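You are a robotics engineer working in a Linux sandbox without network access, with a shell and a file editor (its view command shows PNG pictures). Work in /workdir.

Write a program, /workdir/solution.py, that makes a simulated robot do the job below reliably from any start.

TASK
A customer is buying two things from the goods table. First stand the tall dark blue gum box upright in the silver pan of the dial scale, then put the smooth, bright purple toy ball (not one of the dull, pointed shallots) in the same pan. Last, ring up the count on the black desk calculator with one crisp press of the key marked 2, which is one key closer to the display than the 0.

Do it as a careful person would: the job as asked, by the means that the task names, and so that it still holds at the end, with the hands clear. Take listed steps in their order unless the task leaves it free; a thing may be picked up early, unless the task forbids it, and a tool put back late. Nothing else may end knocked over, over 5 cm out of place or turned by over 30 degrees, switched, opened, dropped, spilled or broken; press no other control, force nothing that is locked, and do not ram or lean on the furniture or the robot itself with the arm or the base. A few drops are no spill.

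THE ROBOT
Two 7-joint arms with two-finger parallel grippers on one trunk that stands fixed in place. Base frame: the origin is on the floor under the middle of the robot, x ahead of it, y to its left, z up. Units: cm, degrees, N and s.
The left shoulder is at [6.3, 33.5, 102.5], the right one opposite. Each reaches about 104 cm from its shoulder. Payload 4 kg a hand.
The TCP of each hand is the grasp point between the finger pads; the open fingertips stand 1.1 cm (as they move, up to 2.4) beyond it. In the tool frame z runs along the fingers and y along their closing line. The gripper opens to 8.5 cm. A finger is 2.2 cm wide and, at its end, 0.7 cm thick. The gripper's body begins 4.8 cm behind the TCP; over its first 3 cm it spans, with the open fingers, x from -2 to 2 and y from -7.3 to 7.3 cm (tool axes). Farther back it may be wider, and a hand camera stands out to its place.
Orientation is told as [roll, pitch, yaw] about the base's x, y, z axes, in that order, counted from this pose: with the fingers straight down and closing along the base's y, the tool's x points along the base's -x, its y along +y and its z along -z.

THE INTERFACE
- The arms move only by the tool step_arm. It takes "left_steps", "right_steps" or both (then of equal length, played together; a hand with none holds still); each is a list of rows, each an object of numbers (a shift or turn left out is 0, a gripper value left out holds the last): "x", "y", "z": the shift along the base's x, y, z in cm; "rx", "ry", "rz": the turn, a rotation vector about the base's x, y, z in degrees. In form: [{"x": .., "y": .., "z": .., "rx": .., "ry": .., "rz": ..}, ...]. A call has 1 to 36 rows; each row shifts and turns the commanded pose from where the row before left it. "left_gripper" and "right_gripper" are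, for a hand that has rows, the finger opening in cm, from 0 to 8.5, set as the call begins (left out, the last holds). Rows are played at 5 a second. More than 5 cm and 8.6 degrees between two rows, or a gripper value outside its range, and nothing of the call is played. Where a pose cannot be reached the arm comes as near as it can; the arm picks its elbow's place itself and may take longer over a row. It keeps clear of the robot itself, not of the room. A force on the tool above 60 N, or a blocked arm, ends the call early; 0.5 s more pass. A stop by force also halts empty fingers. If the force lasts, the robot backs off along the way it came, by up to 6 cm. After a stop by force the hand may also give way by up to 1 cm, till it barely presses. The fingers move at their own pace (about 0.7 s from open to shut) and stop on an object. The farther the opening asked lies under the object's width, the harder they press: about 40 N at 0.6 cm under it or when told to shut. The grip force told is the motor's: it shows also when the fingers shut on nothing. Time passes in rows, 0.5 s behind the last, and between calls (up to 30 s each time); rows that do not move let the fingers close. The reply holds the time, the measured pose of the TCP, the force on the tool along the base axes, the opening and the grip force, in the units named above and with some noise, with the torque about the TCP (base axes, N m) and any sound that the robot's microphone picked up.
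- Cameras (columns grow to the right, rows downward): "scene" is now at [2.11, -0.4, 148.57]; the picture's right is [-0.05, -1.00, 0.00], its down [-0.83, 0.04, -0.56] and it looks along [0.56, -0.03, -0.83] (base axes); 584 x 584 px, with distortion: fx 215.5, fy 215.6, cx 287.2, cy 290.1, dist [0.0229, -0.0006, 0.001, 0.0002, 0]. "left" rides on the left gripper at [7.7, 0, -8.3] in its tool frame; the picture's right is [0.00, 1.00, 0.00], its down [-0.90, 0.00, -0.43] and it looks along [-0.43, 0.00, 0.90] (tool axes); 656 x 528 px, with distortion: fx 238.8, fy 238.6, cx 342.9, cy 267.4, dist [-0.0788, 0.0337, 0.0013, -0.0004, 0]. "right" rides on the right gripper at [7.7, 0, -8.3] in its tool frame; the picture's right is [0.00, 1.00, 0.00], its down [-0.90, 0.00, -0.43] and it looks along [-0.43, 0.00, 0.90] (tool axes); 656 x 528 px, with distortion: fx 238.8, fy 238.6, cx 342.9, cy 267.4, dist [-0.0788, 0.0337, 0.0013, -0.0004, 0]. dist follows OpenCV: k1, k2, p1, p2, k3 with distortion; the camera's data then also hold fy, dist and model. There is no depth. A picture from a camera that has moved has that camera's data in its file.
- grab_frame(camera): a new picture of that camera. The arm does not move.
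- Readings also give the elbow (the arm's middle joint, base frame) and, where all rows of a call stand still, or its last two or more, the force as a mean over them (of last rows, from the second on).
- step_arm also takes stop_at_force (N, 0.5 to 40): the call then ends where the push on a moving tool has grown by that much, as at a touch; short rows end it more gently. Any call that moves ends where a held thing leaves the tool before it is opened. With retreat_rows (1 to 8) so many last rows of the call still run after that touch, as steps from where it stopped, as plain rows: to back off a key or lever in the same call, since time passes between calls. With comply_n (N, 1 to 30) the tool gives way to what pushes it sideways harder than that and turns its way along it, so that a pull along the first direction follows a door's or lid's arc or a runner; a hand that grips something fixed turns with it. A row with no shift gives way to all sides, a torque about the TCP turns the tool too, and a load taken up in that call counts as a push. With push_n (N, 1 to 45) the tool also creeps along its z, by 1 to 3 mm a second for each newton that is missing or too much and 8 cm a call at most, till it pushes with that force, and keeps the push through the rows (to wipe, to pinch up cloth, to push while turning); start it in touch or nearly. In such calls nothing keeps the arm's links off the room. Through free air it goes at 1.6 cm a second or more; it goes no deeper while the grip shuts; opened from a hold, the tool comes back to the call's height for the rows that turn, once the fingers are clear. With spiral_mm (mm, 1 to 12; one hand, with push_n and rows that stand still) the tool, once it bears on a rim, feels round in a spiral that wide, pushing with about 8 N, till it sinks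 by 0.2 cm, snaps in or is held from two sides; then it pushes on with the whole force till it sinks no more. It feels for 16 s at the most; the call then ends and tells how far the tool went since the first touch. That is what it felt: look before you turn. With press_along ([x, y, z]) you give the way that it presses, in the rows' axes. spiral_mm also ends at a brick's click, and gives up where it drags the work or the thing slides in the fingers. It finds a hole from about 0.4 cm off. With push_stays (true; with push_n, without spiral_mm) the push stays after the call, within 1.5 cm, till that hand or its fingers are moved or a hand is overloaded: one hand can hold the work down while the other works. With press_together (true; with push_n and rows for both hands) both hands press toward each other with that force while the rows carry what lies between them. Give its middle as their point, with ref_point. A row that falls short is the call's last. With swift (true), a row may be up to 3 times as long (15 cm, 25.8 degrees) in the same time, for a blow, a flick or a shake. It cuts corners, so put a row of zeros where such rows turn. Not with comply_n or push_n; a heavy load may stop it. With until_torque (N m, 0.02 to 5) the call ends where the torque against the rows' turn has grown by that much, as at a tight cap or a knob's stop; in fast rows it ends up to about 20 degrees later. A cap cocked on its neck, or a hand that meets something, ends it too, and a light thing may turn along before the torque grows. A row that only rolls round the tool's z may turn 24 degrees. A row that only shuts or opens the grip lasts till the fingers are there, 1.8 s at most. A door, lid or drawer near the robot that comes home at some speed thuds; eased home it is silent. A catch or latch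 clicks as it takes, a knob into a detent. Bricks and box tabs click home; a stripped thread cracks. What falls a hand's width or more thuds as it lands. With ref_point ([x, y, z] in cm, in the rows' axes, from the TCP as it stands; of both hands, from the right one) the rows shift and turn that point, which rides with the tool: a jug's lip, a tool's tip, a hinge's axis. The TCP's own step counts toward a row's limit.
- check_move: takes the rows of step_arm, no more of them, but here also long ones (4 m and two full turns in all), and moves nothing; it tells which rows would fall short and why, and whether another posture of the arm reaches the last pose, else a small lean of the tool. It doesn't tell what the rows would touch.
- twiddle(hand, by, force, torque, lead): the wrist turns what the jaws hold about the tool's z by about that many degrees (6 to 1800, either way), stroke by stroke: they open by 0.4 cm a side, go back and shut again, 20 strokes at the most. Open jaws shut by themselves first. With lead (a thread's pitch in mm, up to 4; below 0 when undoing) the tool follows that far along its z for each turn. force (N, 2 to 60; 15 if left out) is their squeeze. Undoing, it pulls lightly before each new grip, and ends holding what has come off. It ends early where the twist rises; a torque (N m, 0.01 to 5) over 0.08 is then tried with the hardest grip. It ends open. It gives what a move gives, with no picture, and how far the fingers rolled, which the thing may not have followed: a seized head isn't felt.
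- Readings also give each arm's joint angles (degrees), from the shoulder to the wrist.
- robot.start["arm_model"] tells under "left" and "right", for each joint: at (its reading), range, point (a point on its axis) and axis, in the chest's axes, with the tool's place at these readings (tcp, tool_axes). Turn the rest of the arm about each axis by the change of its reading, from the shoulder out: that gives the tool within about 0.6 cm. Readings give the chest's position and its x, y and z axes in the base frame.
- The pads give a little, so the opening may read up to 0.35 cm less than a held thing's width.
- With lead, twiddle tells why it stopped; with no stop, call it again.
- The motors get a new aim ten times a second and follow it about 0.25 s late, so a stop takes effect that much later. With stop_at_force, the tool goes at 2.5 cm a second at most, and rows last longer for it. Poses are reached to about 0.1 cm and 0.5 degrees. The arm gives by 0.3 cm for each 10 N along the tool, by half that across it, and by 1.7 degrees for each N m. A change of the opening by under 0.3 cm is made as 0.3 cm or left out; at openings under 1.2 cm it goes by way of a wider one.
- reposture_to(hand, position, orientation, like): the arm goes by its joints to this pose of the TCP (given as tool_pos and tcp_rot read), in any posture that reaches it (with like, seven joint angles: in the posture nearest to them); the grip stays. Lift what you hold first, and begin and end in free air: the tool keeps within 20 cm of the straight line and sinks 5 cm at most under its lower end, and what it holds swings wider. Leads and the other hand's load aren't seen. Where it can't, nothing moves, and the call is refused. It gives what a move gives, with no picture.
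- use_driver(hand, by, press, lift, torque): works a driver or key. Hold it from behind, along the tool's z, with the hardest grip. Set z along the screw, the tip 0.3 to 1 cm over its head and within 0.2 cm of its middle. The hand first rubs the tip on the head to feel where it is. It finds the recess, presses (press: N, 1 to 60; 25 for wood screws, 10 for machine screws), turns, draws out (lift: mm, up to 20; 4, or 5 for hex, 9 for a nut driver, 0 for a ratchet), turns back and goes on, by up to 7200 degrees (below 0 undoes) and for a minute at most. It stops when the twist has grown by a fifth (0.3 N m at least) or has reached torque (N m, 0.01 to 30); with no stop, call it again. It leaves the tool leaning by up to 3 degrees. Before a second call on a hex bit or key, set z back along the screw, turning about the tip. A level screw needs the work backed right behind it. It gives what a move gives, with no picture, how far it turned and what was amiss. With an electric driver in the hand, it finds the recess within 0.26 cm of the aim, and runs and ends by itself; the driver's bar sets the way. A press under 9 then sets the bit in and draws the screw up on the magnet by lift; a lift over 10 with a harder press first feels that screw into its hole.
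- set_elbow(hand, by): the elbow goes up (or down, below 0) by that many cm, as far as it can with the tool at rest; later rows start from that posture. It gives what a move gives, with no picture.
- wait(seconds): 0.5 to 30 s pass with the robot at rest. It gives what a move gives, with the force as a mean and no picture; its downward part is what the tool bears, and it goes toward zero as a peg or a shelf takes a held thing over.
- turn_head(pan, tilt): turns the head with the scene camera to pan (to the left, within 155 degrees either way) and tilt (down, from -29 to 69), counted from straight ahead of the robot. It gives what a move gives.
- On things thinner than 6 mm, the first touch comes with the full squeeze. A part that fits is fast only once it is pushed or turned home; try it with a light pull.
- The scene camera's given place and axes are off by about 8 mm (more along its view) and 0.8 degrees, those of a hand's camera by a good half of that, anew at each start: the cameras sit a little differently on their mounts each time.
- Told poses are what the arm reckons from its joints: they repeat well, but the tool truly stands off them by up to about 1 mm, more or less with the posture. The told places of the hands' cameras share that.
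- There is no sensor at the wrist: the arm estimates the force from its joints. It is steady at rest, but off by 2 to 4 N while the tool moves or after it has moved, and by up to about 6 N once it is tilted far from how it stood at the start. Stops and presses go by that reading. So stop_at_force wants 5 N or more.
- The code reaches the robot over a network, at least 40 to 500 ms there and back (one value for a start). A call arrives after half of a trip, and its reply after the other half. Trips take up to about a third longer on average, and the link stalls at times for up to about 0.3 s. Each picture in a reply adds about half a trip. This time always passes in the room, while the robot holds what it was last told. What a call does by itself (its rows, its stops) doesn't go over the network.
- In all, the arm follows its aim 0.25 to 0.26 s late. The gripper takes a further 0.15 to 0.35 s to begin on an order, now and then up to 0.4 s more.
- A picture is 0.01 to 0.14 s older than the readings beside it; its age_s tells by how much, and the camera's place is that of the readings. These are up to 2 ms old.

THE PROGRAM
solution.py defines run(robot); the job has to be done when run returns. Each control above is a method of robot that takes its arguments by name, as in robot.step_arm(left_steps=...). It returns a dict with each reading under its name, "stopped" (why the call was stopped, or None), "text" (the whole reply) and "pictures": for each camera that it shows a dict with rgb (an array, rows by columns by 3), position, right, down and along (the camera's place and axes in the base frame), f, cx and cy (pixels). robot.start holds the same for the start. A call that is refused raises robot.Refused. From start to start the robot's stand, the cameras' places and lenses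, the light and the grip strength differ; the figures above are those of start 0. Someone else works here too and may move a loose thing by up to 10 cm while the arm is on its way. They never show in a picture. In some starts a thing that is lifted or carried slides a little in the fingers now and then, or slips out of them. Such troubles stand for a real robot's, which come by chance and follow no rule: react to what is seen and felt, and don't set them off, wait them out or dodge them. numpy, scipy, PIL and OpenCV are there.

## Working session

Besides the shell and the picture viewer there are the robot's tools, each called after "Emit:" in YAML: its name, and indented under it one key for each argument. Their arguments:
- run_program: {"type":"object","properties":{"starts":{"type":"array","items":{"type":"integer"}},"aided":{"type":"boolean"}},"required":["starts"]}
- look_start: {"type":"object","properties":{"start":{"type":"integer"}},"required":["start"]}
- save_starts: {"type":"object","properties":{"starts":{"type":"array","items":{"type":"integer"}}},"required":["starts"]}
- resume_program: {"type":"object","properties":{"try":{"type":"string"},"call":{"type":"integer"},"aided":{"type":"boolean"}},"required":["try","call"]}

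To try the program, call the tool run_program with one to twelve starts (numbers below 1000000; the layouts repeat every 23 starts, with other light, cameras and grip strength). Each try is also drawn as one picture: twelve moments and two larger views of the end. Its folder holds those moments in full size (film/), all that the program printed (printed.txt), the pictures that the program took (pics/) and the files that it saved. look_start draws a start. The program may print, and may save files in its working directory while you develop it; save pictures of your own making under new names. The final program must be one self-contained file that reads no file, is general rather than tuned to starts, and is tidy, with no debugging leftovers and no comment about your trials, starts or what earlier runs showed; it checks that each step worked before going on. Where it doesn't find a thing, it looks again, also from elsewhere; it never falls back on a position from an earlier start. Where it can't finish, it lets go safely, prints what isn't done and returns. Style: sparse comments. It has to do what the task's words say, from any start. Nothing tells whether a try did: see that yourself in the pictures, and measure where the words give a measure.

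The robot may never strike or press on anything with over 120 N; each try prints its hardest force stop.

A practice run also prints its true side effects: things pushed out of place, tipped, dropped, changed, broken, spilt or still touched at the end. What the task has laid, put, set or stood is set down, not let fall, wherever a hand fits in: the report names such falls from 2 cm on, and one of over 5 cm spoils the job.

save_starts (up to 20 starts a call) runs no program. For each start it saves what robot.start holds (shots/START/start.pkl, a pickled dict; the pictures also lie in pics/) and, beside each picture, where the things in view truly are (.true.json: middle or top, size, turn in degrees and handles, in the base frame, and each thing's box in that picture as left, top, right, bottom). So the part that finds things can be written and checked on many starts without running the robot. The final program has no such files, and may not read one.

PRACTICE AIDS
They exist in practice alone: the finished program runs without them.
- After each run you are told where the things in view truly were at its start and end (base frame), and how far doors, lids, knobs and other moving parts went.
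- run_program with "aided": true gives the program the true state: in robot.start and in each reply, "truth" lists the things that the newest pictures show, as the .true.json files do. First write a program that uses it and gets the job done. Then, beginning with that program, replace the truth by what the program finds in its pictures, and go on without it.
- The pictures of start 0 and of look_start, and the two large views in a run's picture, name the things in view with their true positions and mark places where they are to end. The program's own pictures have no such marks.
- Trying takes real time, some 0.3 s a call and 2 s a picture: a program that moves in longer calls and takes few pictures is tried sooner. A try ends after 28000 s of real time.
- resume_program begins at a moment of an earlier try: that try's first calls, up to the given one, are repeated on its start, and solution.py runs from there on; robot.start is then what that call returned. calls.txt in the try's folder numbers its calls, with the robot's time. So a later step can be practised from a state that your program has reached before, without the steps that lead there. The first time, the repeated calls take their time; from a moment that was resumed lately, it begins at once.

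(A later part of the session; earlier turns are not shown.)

Emit:
run_program:
  starts: [0,4,8,10,13,14,16,17,18,19,20,21]
  aided: true

```text
start 0: the program ran to its end; ended at 109 s after 81 calls; force stops 0; side effects: none; picture: runs/012_start0/film.png
truly, at the start (base frame, cm): mint gum box middle [82.4, -4.3, 69.7], turned -130.0 degrees; scale pan middle [73.8, -22.4, 89.7], turned -132.0 degrees; toy ball middle [58.0, -18.5, 63.2], turned -134.0 degrees; calculator two key middle [84.6, 16.6, 63.4], slid to -0.0 (shut 0.0, open 0.2)
truly, at the end (base frame, cm): mint gum box middle [73.7, -20.9, 95.6], turned -130.0 degrees; scale pan middle [73.8, -22.4, 89.6], turned -132.0 degrees; toy ball middle [70.8, -25.7, 89.0], turned -141.0 degrees; calculator two key middle [84.7, 16.5, 63.4], slid to -0.0 (shut 0.0, open 0.2); price card middle [73.7, -22.2, 87.3], its own corners [[73.0, -16.9, 87.3], [69.2, -25.1, 87.3], [74.3, -27.5, 87.3], [78.1, -19.3, 87.3]], 100% lying open
truly, parts that move: calculator two key slides from 0 (shut) to 2 (open) mm: -0 at the start, -0 to -0 on the way, -0 at the end; scale needle turns from -60 (shut) to 420 (open) degrees: -0.1 at the start, -0.1 to 10.7 on the way, 10.7 at the end; calculator clear key slides from 0 (shut) to 2 (open) mm: -0 at the start, -0 to -0 on the way, -0 at the end; calculator zero key slides from 0 (shut) to 2 (open) mm: -0 at the start, -0 to -0 on the way, -0 at the end; calculator plus key slides from 0 (shut) to 2 (open) mm: -0 at the start, -0 to -0 on the way, -0 at the end; calculator equals key slides from 0 (shut) to 2 (open) mm: -0 at the start, -0 to -0 on the way, -0 at the end; scale platform slides from -2 (shut) to 16 (open) mm: -0 at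 the start, -0 to -0 on the way, -0 at the end; zero screw turns from -90 (shut) to 90 (open) degrees: -0 at the start, -0 to -0 on the way, -0 at the end

start 4: the program ran to its end; ended at 107 s after 81 calls; force stops 0; side effects: none; picture: runs/012_start4/film.png
truly, at the start (base frame, cm): mint gum box middle [79.8, 2.5, 69.7], turned -127.0 degrees; scale pan middle [72.2, -16.1, 89.7], turned -129.0 degrees; toy ball middle [56.3, -13.1, 63.2], turned -131.0 degrees; calculator two key middle [80.9, 23.4, 63.4], slid to -0.0 (shut 0.0, open 0.2)
truly, at the end (base frame, cm): mint gum box middle [72.5, -15.0, 95.6], turned -130.0 degrees; scale pan middle [72.2, -16.1, 89.6], turned -129.0 degrees; toy ball middle [68.9, -19.5, 89.0], turned -140.0 degrees; calculator two key middle [81.0, 23.4, 63.4], slid to -0.0 (shut 0.0, open 0.2)
truly, parts that move: calculator two key slides from 0 (shut) to 2 (open) mm: -0 at the start, -0 to -0 on the way, -0 at the end; scale needle turns from -60 (shut) to 420 (open) degrees: -0.1 at the start, -0.1 to 10.8 on the way, 10.8 at the end; calculator zero key slides from 0 (shut) to 2 (open) mm: -0 at the start, -0 to -0 on the way, -0 at the end; calculator clear key slides from 0 (shut) to 2 (open) mm: -0 at the start, -0 to -0 on the way, -0 at the end; calculator plus key slides from 0 (shut) to 2 (open) mm: -0 at the start, -0 to -0 on the way, -0 at the end; calculator equals key slides from 0 (shut) to 2 (open) mm: -0 at the start, -0 to -0 on the way, -0 at the end; scale platform slides from -2 (shut) to 16 (open) mm: -0 at the start, -0 to -0 on the way, -0 at the end; zero screw turns from -90 (shut) to 90 (open) degrees: -0 at the start, -0 to -0 on the way, -0 at the end

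start 8: the program ran to its end; ended at 119 s after 81 calls; force stops 0; side effects: none; picture: runs/012_start8/film.png
truly, at the start (base frame, cm): mint gum box middle [82.9, -6.3, 69.7], turned -136.0 degrees; scale pan middle [72.5, -23.5, 89.7], turned -138.0 degrees; toy ball middle [57.2, -18.0, 63.2], turned -140.0 degrees; calculator two key middle [87.3, 14.2, 63.4], slid to -0.0 (shut 0.0, open 0.2)
truly, at the end (base frame, cm): mint gum box middle [72.9, -22.4, 95.6], turned -131.0 degrees; scale pan middle [72.5, -23.5, 89.6], turned -138.0 degrees; toy ball middle [68.6, -28.1, 89.0], turned -155.0 degrees; calculator two key middle [87.3, 14.1, 63.4], slid to -0.0 (shut 0.0, open 0.2); price card middle [72.3, -23.3, 87.3], its own corners [[72.4, -18.0, 87.3], [67.5, -25.6, 87.3], [72.2, -28.6, 87.3], [77.1, -21.1, 87.3]], 100% lying open
truly, parts that move: calculator two key slides from 0 (shut) to 2 (open) mm: -0 at the start, -0 to -0 on the way, -0 at the end; scale needle turns from -60 (shut) to 420 (open) degrees: -0.1 at the start, -0.1 to 10.7 on the way, 10.7 at the end; calculator clear key slides from 0 (shut) to 2 (open) mm: -0 at the start, -0 to -0 on the way, -0 at the end; calculator zero key slides from 0 (shut) to 2 (open) mm: -0 at the start, -0 to -0 on the way, -0 at the end; calculator plus key slides from 0 (shut) to 2 (open) mm: -0 at the start, -0 to -0 on the way, -0 at the end; calculator equals key slides from 0 (shut) to 2 (open) mm: -0 at the start, -0 to -0 on the way, -0 at the end; scale platform slides from -2 (shut) to 16 (open) mm: -0 at the start, -0 to -0 on the way, -0 at the end; zero screw turns from -90 (shut) to 90 (open) degrees: -0 at the start, -0 to -0 on the way, -0 at the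 end

start 10: the program ran to its end; ended at 121 s after 81 calls; force stops 0; side effects: none; picture: runs/012_start10/film.png
truly, at the start (base frame, cm): mint gum box middle [77.2, -8.9, 69.7], turned -136.0 degrees; scale pan middle [66.9, -26.1, 89.7], turned -138.0 degrees; toy ball middle [51.6, -20.7, 63.2], turned -140.0 degrees; calculator two key middle [81.5, 11.6, 63.4], slid to -0.0 (shut 0.0, open 0.2); price card middle [66.9, -26.1, 87.4], its own corners [[67.1, -20.8, 87.3], [62.1, -28.3, 87.3], [66.7, -31.4, 87.3], [71.7, -23.9, 87.3]], 100% lying open
truly, at the end (base frame, cm): mint gum box middle [67.0, -25.1, 95.6], turned -136.0 degrees; scale pan middle [66.9, -26.1, 89.6], turned -138.0 degrees; toy ball middle [63.6, -30.2, 89.0], turned -139.0 degrees; calculator two key middle [81.5, 11.6, 63.4], slid to -0.0 (shut 0.0, open 0.2); price card middle [66.6, -26.1, 87.3], its own corners [[67.0, -20.8, 87.3], [61.7, -28.0, 87.3], [66.1, -31.4, 87.3], [71.5, -24.2, 87.3]], 100% lying open
truly, parts that move: calculator two key slides from 0 (shut) to 2 (open) mm: -0 at the start, -0 to -0 on the way, -0 at the end; scale needle turns from -60 (shut) to 420 (open) degrees: -0.1 at the start, -0.1 to 19.5 on the way, 11 at the end; calculator clear key slides from 0 (shut) to 2 (open) mm: -0 at the start, -0 to -0 on the way, -0 at the end; calculator one key slides from 0 (shut) to 2 (open) mm: -0 at the start, -0 to -0 on the way, -0 at the end; calculator zero key slides from 0 (shut) to 2 (open) mm: -0 at the start, -0 to -0 on the way, -0 at the end; calculator four key slides from 0 (shut) to 2 (open) mm: -0 at the start, -0 to -0 on the way, -0 at the end; calculator equals key slides from 0 (shut) to 2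 (open) mm: -0 at the start, -0 to -0 on the way, -0 at the end; calculator plus key slides from 0 (shut) to 2 (open) mm: -0 at the start, -0 to -0 on the way, -0 at the end

start 13: the program ran to its end; ended at 132 s after 81 calls; force stops 0; side effects: none; picture: runs/012_start13/film.png
truly, at the start (base frame, cm): mint gum box middle [80.0, 4.5, 69.7], turned -125.0 degrees; scale pan middle [73.0, -14.3, 89.7], turned -127.0 degrees; toy ball middle [56.9, -11.8, 63.2], turned -129.0 degrees; calculator two key middle [80.5, 25.4, 63.4], slid to -0.0 (shut 0.0, open 0.2); price card middle [73.0, -14.3, 87.4], its own corners [[72.2, -9.1, 87.3], [68.6, -17.3, 87.3], [73.7, -19.6, 87.3], [77.3, -11.3, 87.3]], 100% lying open
truly, at the end (base frame, cm): mint gum box middle [73.6, -13.5, 95.6], turned -132.0 degrees; scale pan middle [73.0, -14.3, 89.6], turned -127.0 degrees; toy ball middle [70.0, -17.7, 89.0], turned -140.0 degrees; calculator two key middle [80.6, 25.4, 63.4], slid to -0.0 (shut 0.0, open 0.2)
truly, parts that move: calculator two key slides from 0 (shut) to 2 (open) mm: -0 at the start, -0 to -0 on the way, -0 at the end; scale needle turns from -60 (shut) to 420 (open) degrees: -0.1 at the start, -0.1 to 11 on the way, 10.7 at the end; calculator plus key slides from 0 (shut) to 2 (open) mm: -0 at the start, -0 to -0 on the way, -0 at the end; calculator equals key slides from 0 (shut) to 2 (open) mm: -0 at the start, -0 to -0 on the way, -0 at the end; calculator zero key slides from 0 (shut) to 2 (open) mm: -0 at the start, -0 to -0 on the way, -0 at the end; scale platform slides from -2 (shut) to 16 (open) mm: -0 at the start, -0 to -0 on the way, -0 at the end; zero screw turns from -90 (shut) to 90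 (open) degrees: -0 at the start, -0 to -0 on the way, -0 at the end; salt heap slides from -77 (shut) to 6 (open) mm: -0.1 at the start, -0.1 to -0.1 on the way, -0.1 at the end

start 14: the program ran to its end; ended at 133 s after 81 calls; force stops 0; side effects: none; picture: runs/012_start14/film.png
truly, at the start (base frame, cm): mint gum box middle [79.2, 0.3, 69.7], turned -131.0 degrees; scale pan middle [70.4, -17.7, 89.7], turned -133.0 degrees; toy ball middle [54.7, -13.7, 63.2], turned -135.0 degrees; calculator two key middle [81.6, 21.1, 63.4], slid to -0.0 (shut 0.0, open 0.2)
truly, at the end (base frame, cm): mint gum box middle [71.1, -17.0, 95.6], turned -132.0 degrees; scale pan middle [70.4, -17.7, 89.6], turned -133.0 degrees; toy ball middle [66.3, -22.1, 89.0], turned -130.0 degrees; calculator two key middle [81.7, 21.1, 63.4], slid to -0.0 (shut 0.0, open 0.2); price card middle [70.3, -17.7, 87.3], its own corners [[70.1, -12.4, 87.3], [65.7, -20.3, 87.3], [70.6, -23.0, 87.3], [75.0, -15.1, 87.3]], 100% lying open
truly, parts that move: calculator two key slides from 0 (shut) to 2 (open) mm: -0 at the start, -0 to -0 on the way, -0 at the end; scale needle turns from -60 (shut) to 420 (open) degrees: -0.1 at the start, -0.1 to 2.2 on the way, 2.2 at the end; calculator clear key slides from 0 (shut) to 2 (open) mm: -0 at the start, -0 to -0 on the way, -0 at the end; calculator zero key slides from 0 (shut) to 2 (open) mm: -0 at the start, -0 to -0 on the way, -0 at the end; calculator plus key slides from 0 (shut) to 2 (open) mm: -0 at the start, -0 to -0 on the way, -0 at the end; calculator equals key slides from 0 (shut) to 2 (open) mm: -0 at the start, -0 to -0 on the way, -0 at the end; scale platform slides from -2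 (shut) to 16 (open) mm: -0 at the start, -0 to -0 on the way, -0 at the end; zero screw turns from -90 (shut) to 90 (open) degrees: -0 at the start, -0 to -0 on the way, -0 at the end

start 16: the program ran to its end; ended at 112 s after 81 calls; force stops 0; side effects: none; picture: runs/012_start16/film.png
truly, at the start (base frame, cm): mint gum box middle [80.5, -7.0, 69.7], turned -134.0 degrees; scale pan middle [70.6, -24.5, 89.7], turned -136.0 degrees; toy ball middle [55.2, -19.4, 63.2], turned -138.0 degrees; calculator two key middle [84.3, 13.6, 63.4], slid to -0.0 (shut 0.0, open 0.2)
truly, at the end (base frame, cm): mint gum box middle [71.2, -23.8, 95.6], turned -134.0 degrees; scale pan middle [70.6, -24.5, 89.6], turned -136.0 degrees; toy ball middle [66.7, -29.2, 89.0], turned -139.0 degrees; calculator two key middle [84.4, 13.6, 63.4], slid to -0.0 (shut 0.0, open 0.2); price card middle [70.5, -24.4, 87.3], its own corners [[70.7, -19.1, 87.3], [65.7, -26.6, 87.3], [70.3, -29.7, 87.3], [75.4, -22.3, 87.3]], 100% lying open
truly, parts that move: calculator two key slides from 0 (shut) to 2 (open) mm: -0 at the start, -0 to -0 on the way, -0 at the end; scale needle turns from -60 (shut) to 420 (open) degrees: -0.1 at the start, -0.1 to 10.7 on the way, 10.7 at the end; calculator clear key slides from 0 (shut) to 2 (open) mm: -0 at the start, -0 to -0 on the way, -0 at the end; calculator zero key slides from 0 (shut) to 2 (open) mm: -0 at the start, -0 to -0 on the way, -0 at the end; calculator one key slides from 0 (shut) to 2 (open) mm: -0 at the start, -0 to -0 on the way, -0 at the end; calculator plus key slides from 0 (shut) to 2 (open) mm: -0 at the start, -0 to -0 on the way, -0 at the end; calculator equals key slides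 from 0 (shut) to 2 (open) mm: -0 at the start, -0 to -0 on the way, -0 at the end; scale platform slides from -2 (shut) to 16 (open) mm: -0 at the start, -0 to -0 on the way, -0 at the end

start 17: the program ran to its end; ended at 114 s after 92 calls; force stops 0; side effects: none; picture: runs/012_start17/film.png
truly, at the start (base frame, cm): mint gum box middle [80.4, 1.7, 69.7], turned -126.0 degrees; scale pan middle [73.0, -17.0, 89.7], turned -128.0 degrees; toy ball middle [57.1, -14.2, 63.2], turned -130.0 degrees; calculator two key middle [81.2, 22.6, 63.4], slid to -0.0 (shut 0.0, open 0.2); price card middle [73.0, -17.0, 87.4], its own corners [[72.4, -11.8, 87.3], [68.6, -20.0, 87.3], [73.7, -22.3, 87.3], [77.5, -14.1, 87.3]], 100% lying open
truly, at the end (base frame, cm): mint gum box middle [73.5, -16.1, 95.6], turned -131.0 degrees; scale pan middle [73.1, -17.0, 89.6], turned -128.0 degrees; toy ball middle [68.6, -21.2, 89.0], turned -135.0 degrees; calculator two key middle [81.3, 22.6, 63.4], slid to -0.0 (shut 0.0, open 0.2)
truly, parts that move: calculator two key slides from 0 (shut) to 2 (open) mm: -0 at the start, -0 to -0 on the way, -0 at the end; scale needle turns from -60 (shut) to 420 (open) degrees: -0.1 at the start, -0.1 to 16.5 on the way, 11 at the end; calculator zero key slides from 0 (shut) to 2 (open) mm: -0 at the start, -0 to -0 on the way, -0 at the end; calculator clear key slides from 0 (shut) to 2 (open) mm: -0 at the start, -0 to -0 on the way, -0 at the end; calculator plus key slides from 0 (shut) to 2 (open) mm: -0 at the start, -0 to -0 on the way, -0 at the end; calculator equals key slides from 0 (shut) to 2 (open) mm: -0 at the start, -0 to -0 on the way, -0 at the end; scale platform slides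 from -2 (shut) to 16 (open) mm: -0 at the start, -0 to -0 on the way, -0 at the end; zero screw turns from -90 (shut) to 90 (open) degrees: -0 at the start, -0 to -0 on the way, -0 at the end

start 18: the program ran to its end; ended at 114 s after 81 calls; force stops 0; side effects: none; picture: runs/012_start18/film.png
truly, at the start (base frame, cm): mint gum box middle [82.1, -4.1, 69.7], turned -135.0 degrees; scale pan middle [72.1, -21.5, 89.7], turned -137.0 degrees; toy ball middle [56.7, -16.4, 63.2], turned -139.0 degrees; calculator two key middle [86.1, 16.4, 63.4], slid to -0.0 (shut 0.0, open 0.2); price card middle [72.1, -21.5, 87.4], its own corners [[72.2, -16.2, 87.3], [67.4, -23.8, 87.3], [72.1, -26.8, 87.3], [76.9, -19.3, 87.3]], 100% lying open
truly, at the end (base frame, cm): mint gum box middle [72.8, -20.7, 95.6], turned -132.0 degrees; scale pan middle [72.1, -21.5, 89.6], turned -137.0 degrees; toy ball middle [69.1, -26.7, 89.0], turned -165.0 degrees; calculator two key middle [86.1, 16.4, 63.4], slid to -0.0 (shut 0.0, open 0.2); price card middle [72.1, -21.5, 87.3], its own corners [[72.2, -16.2, 87.3], [67.3, -23.7, 87.3], [72.0, -26.8, 87.3], [76.9, -19.3, 87.3]], 100% lying open
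truly, parts that move: calculator two key slides from 0 (shut) to 2 (open) mm: -0 at the start, -0 to -0 on the way, -0 at the end; scale needle turns from -60 (shut) to 420 (open) degrees: -0.1 at the start, -0.1 to 1.9 on the way, 1.9 at the end; calculator clear key slides from 0 (shut) to 2 (open) mm: -0 at the start, -0 to -0 on the way, -0 at the end; calculator zero key slides from 0 (shut) to 2 (open) mm: -0 at the start, -0 to -0 on the way, -0 at the end; calculator plus key slides from 0 (shut) to 2 (open) mm: -0 at the start, -0 to -0 on the way, -0 at the end; calculator equals key slides from 0 (shut) to 2 (open) mm: -0 at the start, -0 to -0 on the way, -0 at the end; scale platform slides from -2 (shut) to 16 (open) mm: -0 at the start, -0 to -0 on the way, -0 at the end; zero screw turns from -90 (shut) to 90 (open) degrees: -0 at the start, -0 to -0 on the way, -0 at the end

start 19: the program ran to its end; ended at 43 s after 34 calls; force stops 0; side effects: sweet jar tipped; gum box tipped; sweet jar was pushed out of place; gum box was dropped, not set down; mint gum box was let fall 9 cm into its place; picture: runs/012_start19/film.png
truly, at the start (base frame, cm): mint gum box middle [79.0, -9.3, 69.7], turned -135.0 degrees; scale pan middle [69.1, -26.7, 89.7], turned -137.0 degrees; toy ball middle [53.7, -21.6, 63.2], turned -139.0 degrees; calculator two key middle [82.9, 11.3, 63.4], slid to -0.0 (shut 0.0, open 0.2); price card middle [69.1, -26.7, 87.4], its own corners [[69.1, -21.4, 87.3], [64.3, -29.0, 87.3], [69.0, -32.0, 87.3], [73.9, -24.4, 87.3]], 100% lying open
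truly, at the end (base frame, cm): mint gum box middle [77.9, -11.8, 64.7], turned -136.0 degrees; scale pan middle [69.0, -26.8, 89.7], turned -137.0 degrees; toy ball middle [53.7, -21.6, 63.2], turned -139.0 degrees; calculator two key middle [82.9, 11.3, 63.4], slid to -0.0 (shut 0.0, open 0.2); price card middle [69.0, -26.8, 87.4], its own corners [[69.1, -21.5, 87.3], [64.2, -29.1, 87.3], [69.0, -32.1, 87.3], [73.8, -24.5, 87.3]], 100% lying open; scale needle middle [63.4, -19.7, 74.3], turned to -0.1 degrees (shut -60.0, open 420.0); ribbed bucket lid middle [101.0, -5.9, 93.2], turned 56.0 degrees; jug middle [58.9, -8.0, 71.4], turned -27.0 degrees; soap carton middle [77.8, 1.3, 65.0], turned -133.0 degrees; dial scale middle [69.6, -26.3, 72.6], turned -136.0 degrees; vanilla sugar pouch middle [69.5, -4.1, 62.3]; ribbed bucket middle [101.0, -5.9, 77.1], turned 56.0 degrees; shallot middle [72.8, 4.2, 62.9], turned 71.0 degrees; shallot middle [66.2, 3.1, 63.1], turned 1.0 degrees; calculator plus key middle [84.4, 5.2, 63.4], slid to -0.0 (shut 0.0, open 0.2); shallot middle [68.9, 5.6, 63.0], turned -69.0 degrees
truly, parts that move: calculator two key slides from 0 (shut) to 2 (open) mm: -0 at the start, -0 to -0 on the way, -0 at the end; scale needle turns from -60 (shut) to 420 (open) degrees: -0.1 at the start, -0.1 to -0.1 on the way, -0.1 at the end; calculator clear key slides from 0 (shut) to 2 (open) mm: -0 at the start, -0 to -0 on the way, -0 at the end; calculator one key slides from 0 (shut) to 2 (open) mm: -0 at the start, -0 to -0 on the way, -0 at the end; calculator zero key slides from 0 (shut) to 2 (open) mm: -0 at the start, -0 to -0 on the way, -0 at the end; calculator four key slides from 0 (shut) to 2 (open) mm: -0 at the start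, -0 to -0 on the way, -0 at the end; calculator equals key slides from 0 (shut) to 2 (open) mm: -0 at the start, -0 to -0 on the way, -0 at the end; calculator plus key slides from 0 (shut) to 2 (open) mm: -0 at the start, -0 to -0 on the way, -0 at the end

start 20: the program ran to its end; ended at 110 s after 81 calls; force stops 0; side effects: none; picture: runs/012_start20/film.png
truly, at the start (base frame, cm): mint gum box middle [83.0, -7.9, 69.7], turned -136.0 degrees; scale pan middle [72.6, -25.1, 89.7], turned -138.0 degrees; toy ball middle [57.3, -19.7, 63.2], turned -140.0 degrees; calculator two key middle [87.2, 12.6, 63.4], slid to -0.0 (shut 0.0, open 0.2)
truly, at the end (base frame, cm): mint gum box middle [73.3, -24.4, 95.6], turned -132.0 degrees; scale pan middle [72.6, -25.1, 89.6], turned -138.0 degrees; toy ball middle [69.7, -28.6, 89.0], turned -141.0 degrees; calculator two key middle [87.3, 12.6, 63.4], slid to -0.0 (shut 0.0, open 0.2); price card middle [72.6, -25.1, 87.3], its own corners [[72.8, -19.8, 87.3], [67.8, -27.3, 87.3], [72.4, -30.4, 87.3], [77.4, -22.9, 87.3]], 100% lying open
truly, parts that move: calculator two key slides from 0 (shut) to 2 (open) mm: -0 at the start, -0 to -0 on the way, -0 at the end; scale needle turns from -60 (shut) to 420 (open) degrees: -0.1 at the start, -0.1 to 14.3 on the way, 11 at the end; calculator clear key slides from 0 (shut) to 2 (open) mm: -0 at the start, -0 to -0 on the way, -0 at the end; calculator zero key slides from 0 (shut) to 2 (open) mm: -0 at the start, -0 to -0 on the way, -0 at the end; calculator one key slides from 0 (shut) to 2 (open) mm: -0 at the start, -0 to -0 on the way, -0 at the end; calculator plus key slides from 0 (shut) to 2 (open) mm: -0 at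 the start, -0 to -0 on the way, -0 at the end; calculator equals key slides from 0 (shut) to 2 (open) mm: -0 at the start, -0 to -0 on the way, -0 at the end; scale platform slides from -2 (shut) to 16 (open) mm: -0 at the start, -0 to -0 on the way, -0 at the end

start 21: the program ran to its end; ended at 105 s after 81 calls; force stops 0; side effects: none; picture: runs/012_start21/film.png
truly, at the start (base frame, cm): mint gum box middle [81.7, -10.0, 69.7], turned -138.0 degrees; scale pan middle [70.8, -26.9, 89.7], turned -140.0 degrees; toy ball middle [55.7, -21.0, 63.2], turned -142.0 degrees; calculator two key middle [86.6, 10.3, 63.4], slid to -0.0 (shut 0.0, open 0.2)
truly, at the end (base frame, cm): mint gum box middle [71.7, -26.0, 95.6], turned -128.0 degrees; scale pan middle [70.8, -26.9, 89.6], turned -140.0 degrees; toy ball middle [67.0, -31.3, 89.0], turned -154.0 degrees; calculator two key middle [86.8, 10.2, 63.4], slid to -0.0 (shut 0.0, open 0.2); price card middle [71.0, -27.0, 87.3], its own corners [[71.0, -21.7, 87.3], [66.2, -29.3, 87.3], [70.9, -32.3, 87.3], [75.7, -24.6, 87.3]], 100% lying open
truly, parts that move: calculator two key slides from 0 (shut) to 2 (open) mm: -0 at the start, -0 to -0 on the way, -0 at the end; scale needle turns from -60 (shut) to 420 (open) degrees: -0.1 at the start, -0.1 to 10.7 on the way, 10.7 at the end; calculator clear key slides from 0 (shut) to 2 (open) mm: -0 at the start, -0 to -0 on the way, -0 at the end; calculator one key slides from 0 (shut) to 2 (open) mm: -0 at the start, -0 to -0 on the way, -0 at the end; calculator zero key slides from 0 (shut) to 2 (open) mm: -0 at the start, -0 to -0 on the way, -0 at the end; calculator plus key slides from 0 (shut) to 2 (open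) mm: -0 at the start, -0 to -0 on the way, -0 at the end; calculator equals key slides from 0 (shut) to 2 (open) mm: -0 at the start, -0 to -0 on the way, -0 at the end; scale platform slides from -2 (shut) to 16 (open) mm: -0 at the start, -0 to -0 on the way, -0 at the end
```

```bash
cd /workdir; cat > summ.sh <<'E'
for d in runs/$1_*; do echo "== $d $(grep -E '^lean|STOP' $d/out.txt | tr '\n' ' ') $(grep -c 'heard: click' $d/out.txt)"; grep '^H' $d/out.txt | sed 's/^H //; s/  */ /g; s/box //; s/ball /b./' | tr '\n' '|'; echo; grep -E '^T (survey|box high|box pre|ball high|ball pre|key)|left the tool|reach' $d/out.txt | grep -v 'price card' | sed 's/  */ /g'| cut -c1-170; done
E
bash summ.sh 012
```

```text
== runs/012_start0 lean 42  1
gripped [ 2.1 -1.8 -6.5] 0 4.68|lift1 [ 2. -1.8 -6.5] 0 4.68|lift2 [ 2.1 -1.8 -6.6] 0 4.68|over [ 1.8 -1.7 -7.4] 3 4.68|low [ 1.6 -1.6 -7.8] 5 4.68|low [ 1.6 -1.6 -7.8] 5 4.68|b.gripped [ 0.3 0.5 -1.1] 0 3.36|b.lift1 [ 0.3 0.5 -1.2] 0 3.36|b.lift2 [ 0.3 0.5 -1.2] 0 3.36|b.over [ 0.5 0.7 -1. ] 15 3.36|
== runs/012_start10 lean 40  1
gripped [ 2. -2.1 -6.5] 0 4.68|lift1 [ 2.1 -2.1 -6.4] 0 4.68|lift2 [ 2. -2. -6.5] 0 4.68|over [ 2.3 -2. -6.5] 0 4.68|low [ 2.3 -2. -6.5] 0 4.68|low [ 2.2 -2. -6.5] 0 4.68|b.gripped [ 0.4 0.3 -1.1] 2 3.35|b.lift1 [ 0.4 0.3 -1.2] 1 3.35|b.lift2 [ 0.4 0.3 -1.2] 1 3.35|b.over [ 0.4 0.4 -0.8] 15 3.35|
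== runs/012_start13 lean 40  1
gripped [ 2.3 -1.7 -6.5] 0 4.67|lift1 [ 2.3 -1.8 -6.5] 1 4.67|lift2 [ 2.3 -1.7 -6.5] 0 4.67|over [ 2.1 -2.1 -6.5] 0 4.67|low [ 2.2 -1.9 -6.4] 0 4.67|low [ 2.2 -1.9 -6.4] 0 4.67|b.gripped [ 0.3 0.4 -1.1] 0 3.37|b.lift1 [ 0.3 0.5 -1.1] 1 3.37|b.lift2 [ 0.2 0.5 -1.1] 0 3.37|b.over [ 0.5 0.6 -1. ] 14 3.37|
== runs/012_start14 lean 40  1
gripped [ 2.1 -1.7 -6.5] 0 4.71|lift1 [ 2.1 -1.8 -6.5] 0 4.67|lift2 [ 2.1 -1.7 -6.5] 0 4.67|over [ 2.1 -1.8 -6.6] 1 4.67|low [ 2. -1.8 -6.6] 1 4.67|low [ 2. -1.8 -6.5] 1 4.67|b.gripped [ 0.4 0.5 -1.1] 2 3.36|b.lift1 [ 0.5 0.4 -1.1] 2 3.36|b.lift2 [ 0.4 0.4 -1.1] 2 3.36|b.over [ 0.6 0.5 -1. ] 15 3.36|
== runs/012_start16 lean 40  1
gripped [ 2.1 -2.1 -6.5] 0 4.69|lift1 [ 2.1 -2.1 -6.7] 0 4.69|lift2 [ 2.1 -2. -6.6] 0 4.69|over [ 2.1 -2. -6.6] 0 4.69|low [ 2.1 -2. -6.5] 1 4.69|low [ 2.1 -2. -6.6] 1 4.69|b.gripped [ 0.4 0.4 -1. ] 0 3.37|b.lift1 [ 0.3 0.4 -1. ] 1 3.37|b.lift2 [ 0.3 0.4 -1. ] 0 3.37|b.over [ 0.5 0.5 -0.8] 15 3.37|
== runs/012_start17 lean 40  1
gripped [ 2.4 -1.7 -6.5] 0 4.67|lift1 [ 2.5 -1.8 -12.5] 0 4.23|gripped [ 2.4 -1.6 -6.5] 0 4.67|lift1 [ 2.4 -1.6 -6.6] 0 4.67|lift2 [ 2.4 -1.6 -6.5] 1 4.67|over [ 2. -1.8 -7. ] 2 4.67|low [ 2. -1.8 -7. ] 2 4.67|low [ 1.9 -1.8 -7. ] 2 4.67|b.gripped [ 0.2 0.5 -1.1] 0 3.36|b.lift1 [ 0.2 0.5 -1.1] 1 3.36|b.lift2 [ 0.1 0.2 -0.6] 0 3.36|b.over [ 0.3 0.3 -0.4] 16 3.36|
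 m l [77.3 4. 82.3] [ 0.1 -0. -0.1] [ 11 55 -10 76 -22 12 41] 4.23 0.0 [-1.2, 0.6, 0.5] 36.4 stopped in row 5 (left hand): the held thing left the tool; the comman []
== runs/012_start18 lean 40  1
gripped [ 2. -2.1 -6.5] 0 4.68|lift1 [ 2.1 -2.1 -6.5] 1 4.68|lift2 [ 2. -2.1 -6.4] 1 4.68|over [ 2.2 -2. -6.5] 0 4.68|low [ 2.2 -2. -6.5] 0 4.68|low [ 2.2 -2. -6.5] 0 4.68|b.gripped [ 0.4 0.5 -1.1] 2 3.35|b.lift1 [ 0.3 0.5 -1.1] 2 3.35|b.lift2 [ 0.4 0.5 -1.1] 2 3.35|b.over [ 0.5 0.7 -0.9] 15 3.35|
== runs/012_start19 lean 42 STOP tipped  0
gripped [ 2. -2. -6.5] 0 4.68|lift1 [ 2. -2. -6.7] 0 4.68|lift2 [ 2.5 -6.1 -27. ] 85 4.16|
 m l [ 73.5 -3.8 110.3] [ 1.8 -1.9 -18.6] [ 20 50 -7 68 -22 24 39] 4.16 0.0 [-0.2, -0.4, -2.0] 42.6 stopped in row 5 (left hand): the held thing left the tool; the comman
== runs/012_start20 lean 44  1
gripped [ 1.8 -2. -6.7] 0 4.72|lift1 [ 2. -2. -6.7] 0 4.68|lift2 [ 2. -2. -6.7] 0 4.68|over [ 2.1 -1.9 -6.7] 0 4.68|low [ 2.1 -1.8 -6.8] 0 4.68|low [ 2.1 -1.8 -6.7] 0 4.68|b.gripped [ 0.4 0.4 -1.2] 1 3.36|b.lift1 [ 0.4 0.5 -1.2] 1 3.36|b.lift2 [ 0.3 0.5 -1.2] 1 3.36|b.over [ 0.6 0.6 -1.1] 15 3.36|
== runs/012_start21 lean 44  1
gripped [ 1.8 -2. -6.6] 0 4.74|lift1 [ 1.8 -2. -6.6] 0 4.74|lift2 [ 1.8 -2.1 -6.6] 1 4.74|over [ 2. -1.9 -6.6] 0 4.74|low [ 2. -1.8 -6.5] 0 4.74|low [ 2. -1.9 -6.6] 0 4.74|b.gripped [ 0.3 0.4 -1.1] 0 3.37|b.lift1 [ 0.3 0.5 -1.1] 1 3.37|b.lift2 [ 0.4 0.5 -1.1] 0 3.37|b.over [ 0.5 0.7 -0.9] 15 3.37|
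== runs/012_start4 lean 40  1
gripped [ 2.3 -1.7 -6.5] 0 4.69|lift1 [ 2.2 -1.9 -6.5] 0 4.69|lift2 [ 2.2 -1.7 -6.5] 0 4.69|over [ 1.9 -1.7 -7.2] 3 4.69|low [ 1.9 -1.8 -7.2] 3 4.69|low [ 1.9 -1.8 -7.2] 3 4.69|b.gripped [ 0.2 0.5 -1. ] 0 3.37|b.lift1 [ 0.3 0.5 -1. ] 1 3.37|b.lift2 [ 0.3 0.5 -1. ] 0 3.37|b.over [ 0.5 0.6 -0.9] 15 3.37|
== runs/012_start8 lean 42  1
gripped [ 1.9 -2. -6.6] 0 4.56|lift1 [ 1.9 -1.9 -6.7] 0 4.56|lift2 [ 1.9 -2. -6.5] 0 4.56|over [ 1.7 -1.8 -7.2] 3 4.56|low [ 1.8 -1.7 -7.3] 3 4.56|low [ 1.8 -1.7 -7.3] 3 4.56|b.gripped [ 0.4 0.4 -1.1] 0 3.36|b.lift1 [ 0.4 0.4 -1.1] 1 3.36|b.lift2 [ 0.3 0.4 -1.1] 0 3.36|b.over [ 0.5 0.5 -1. ] 15 3.36|
```

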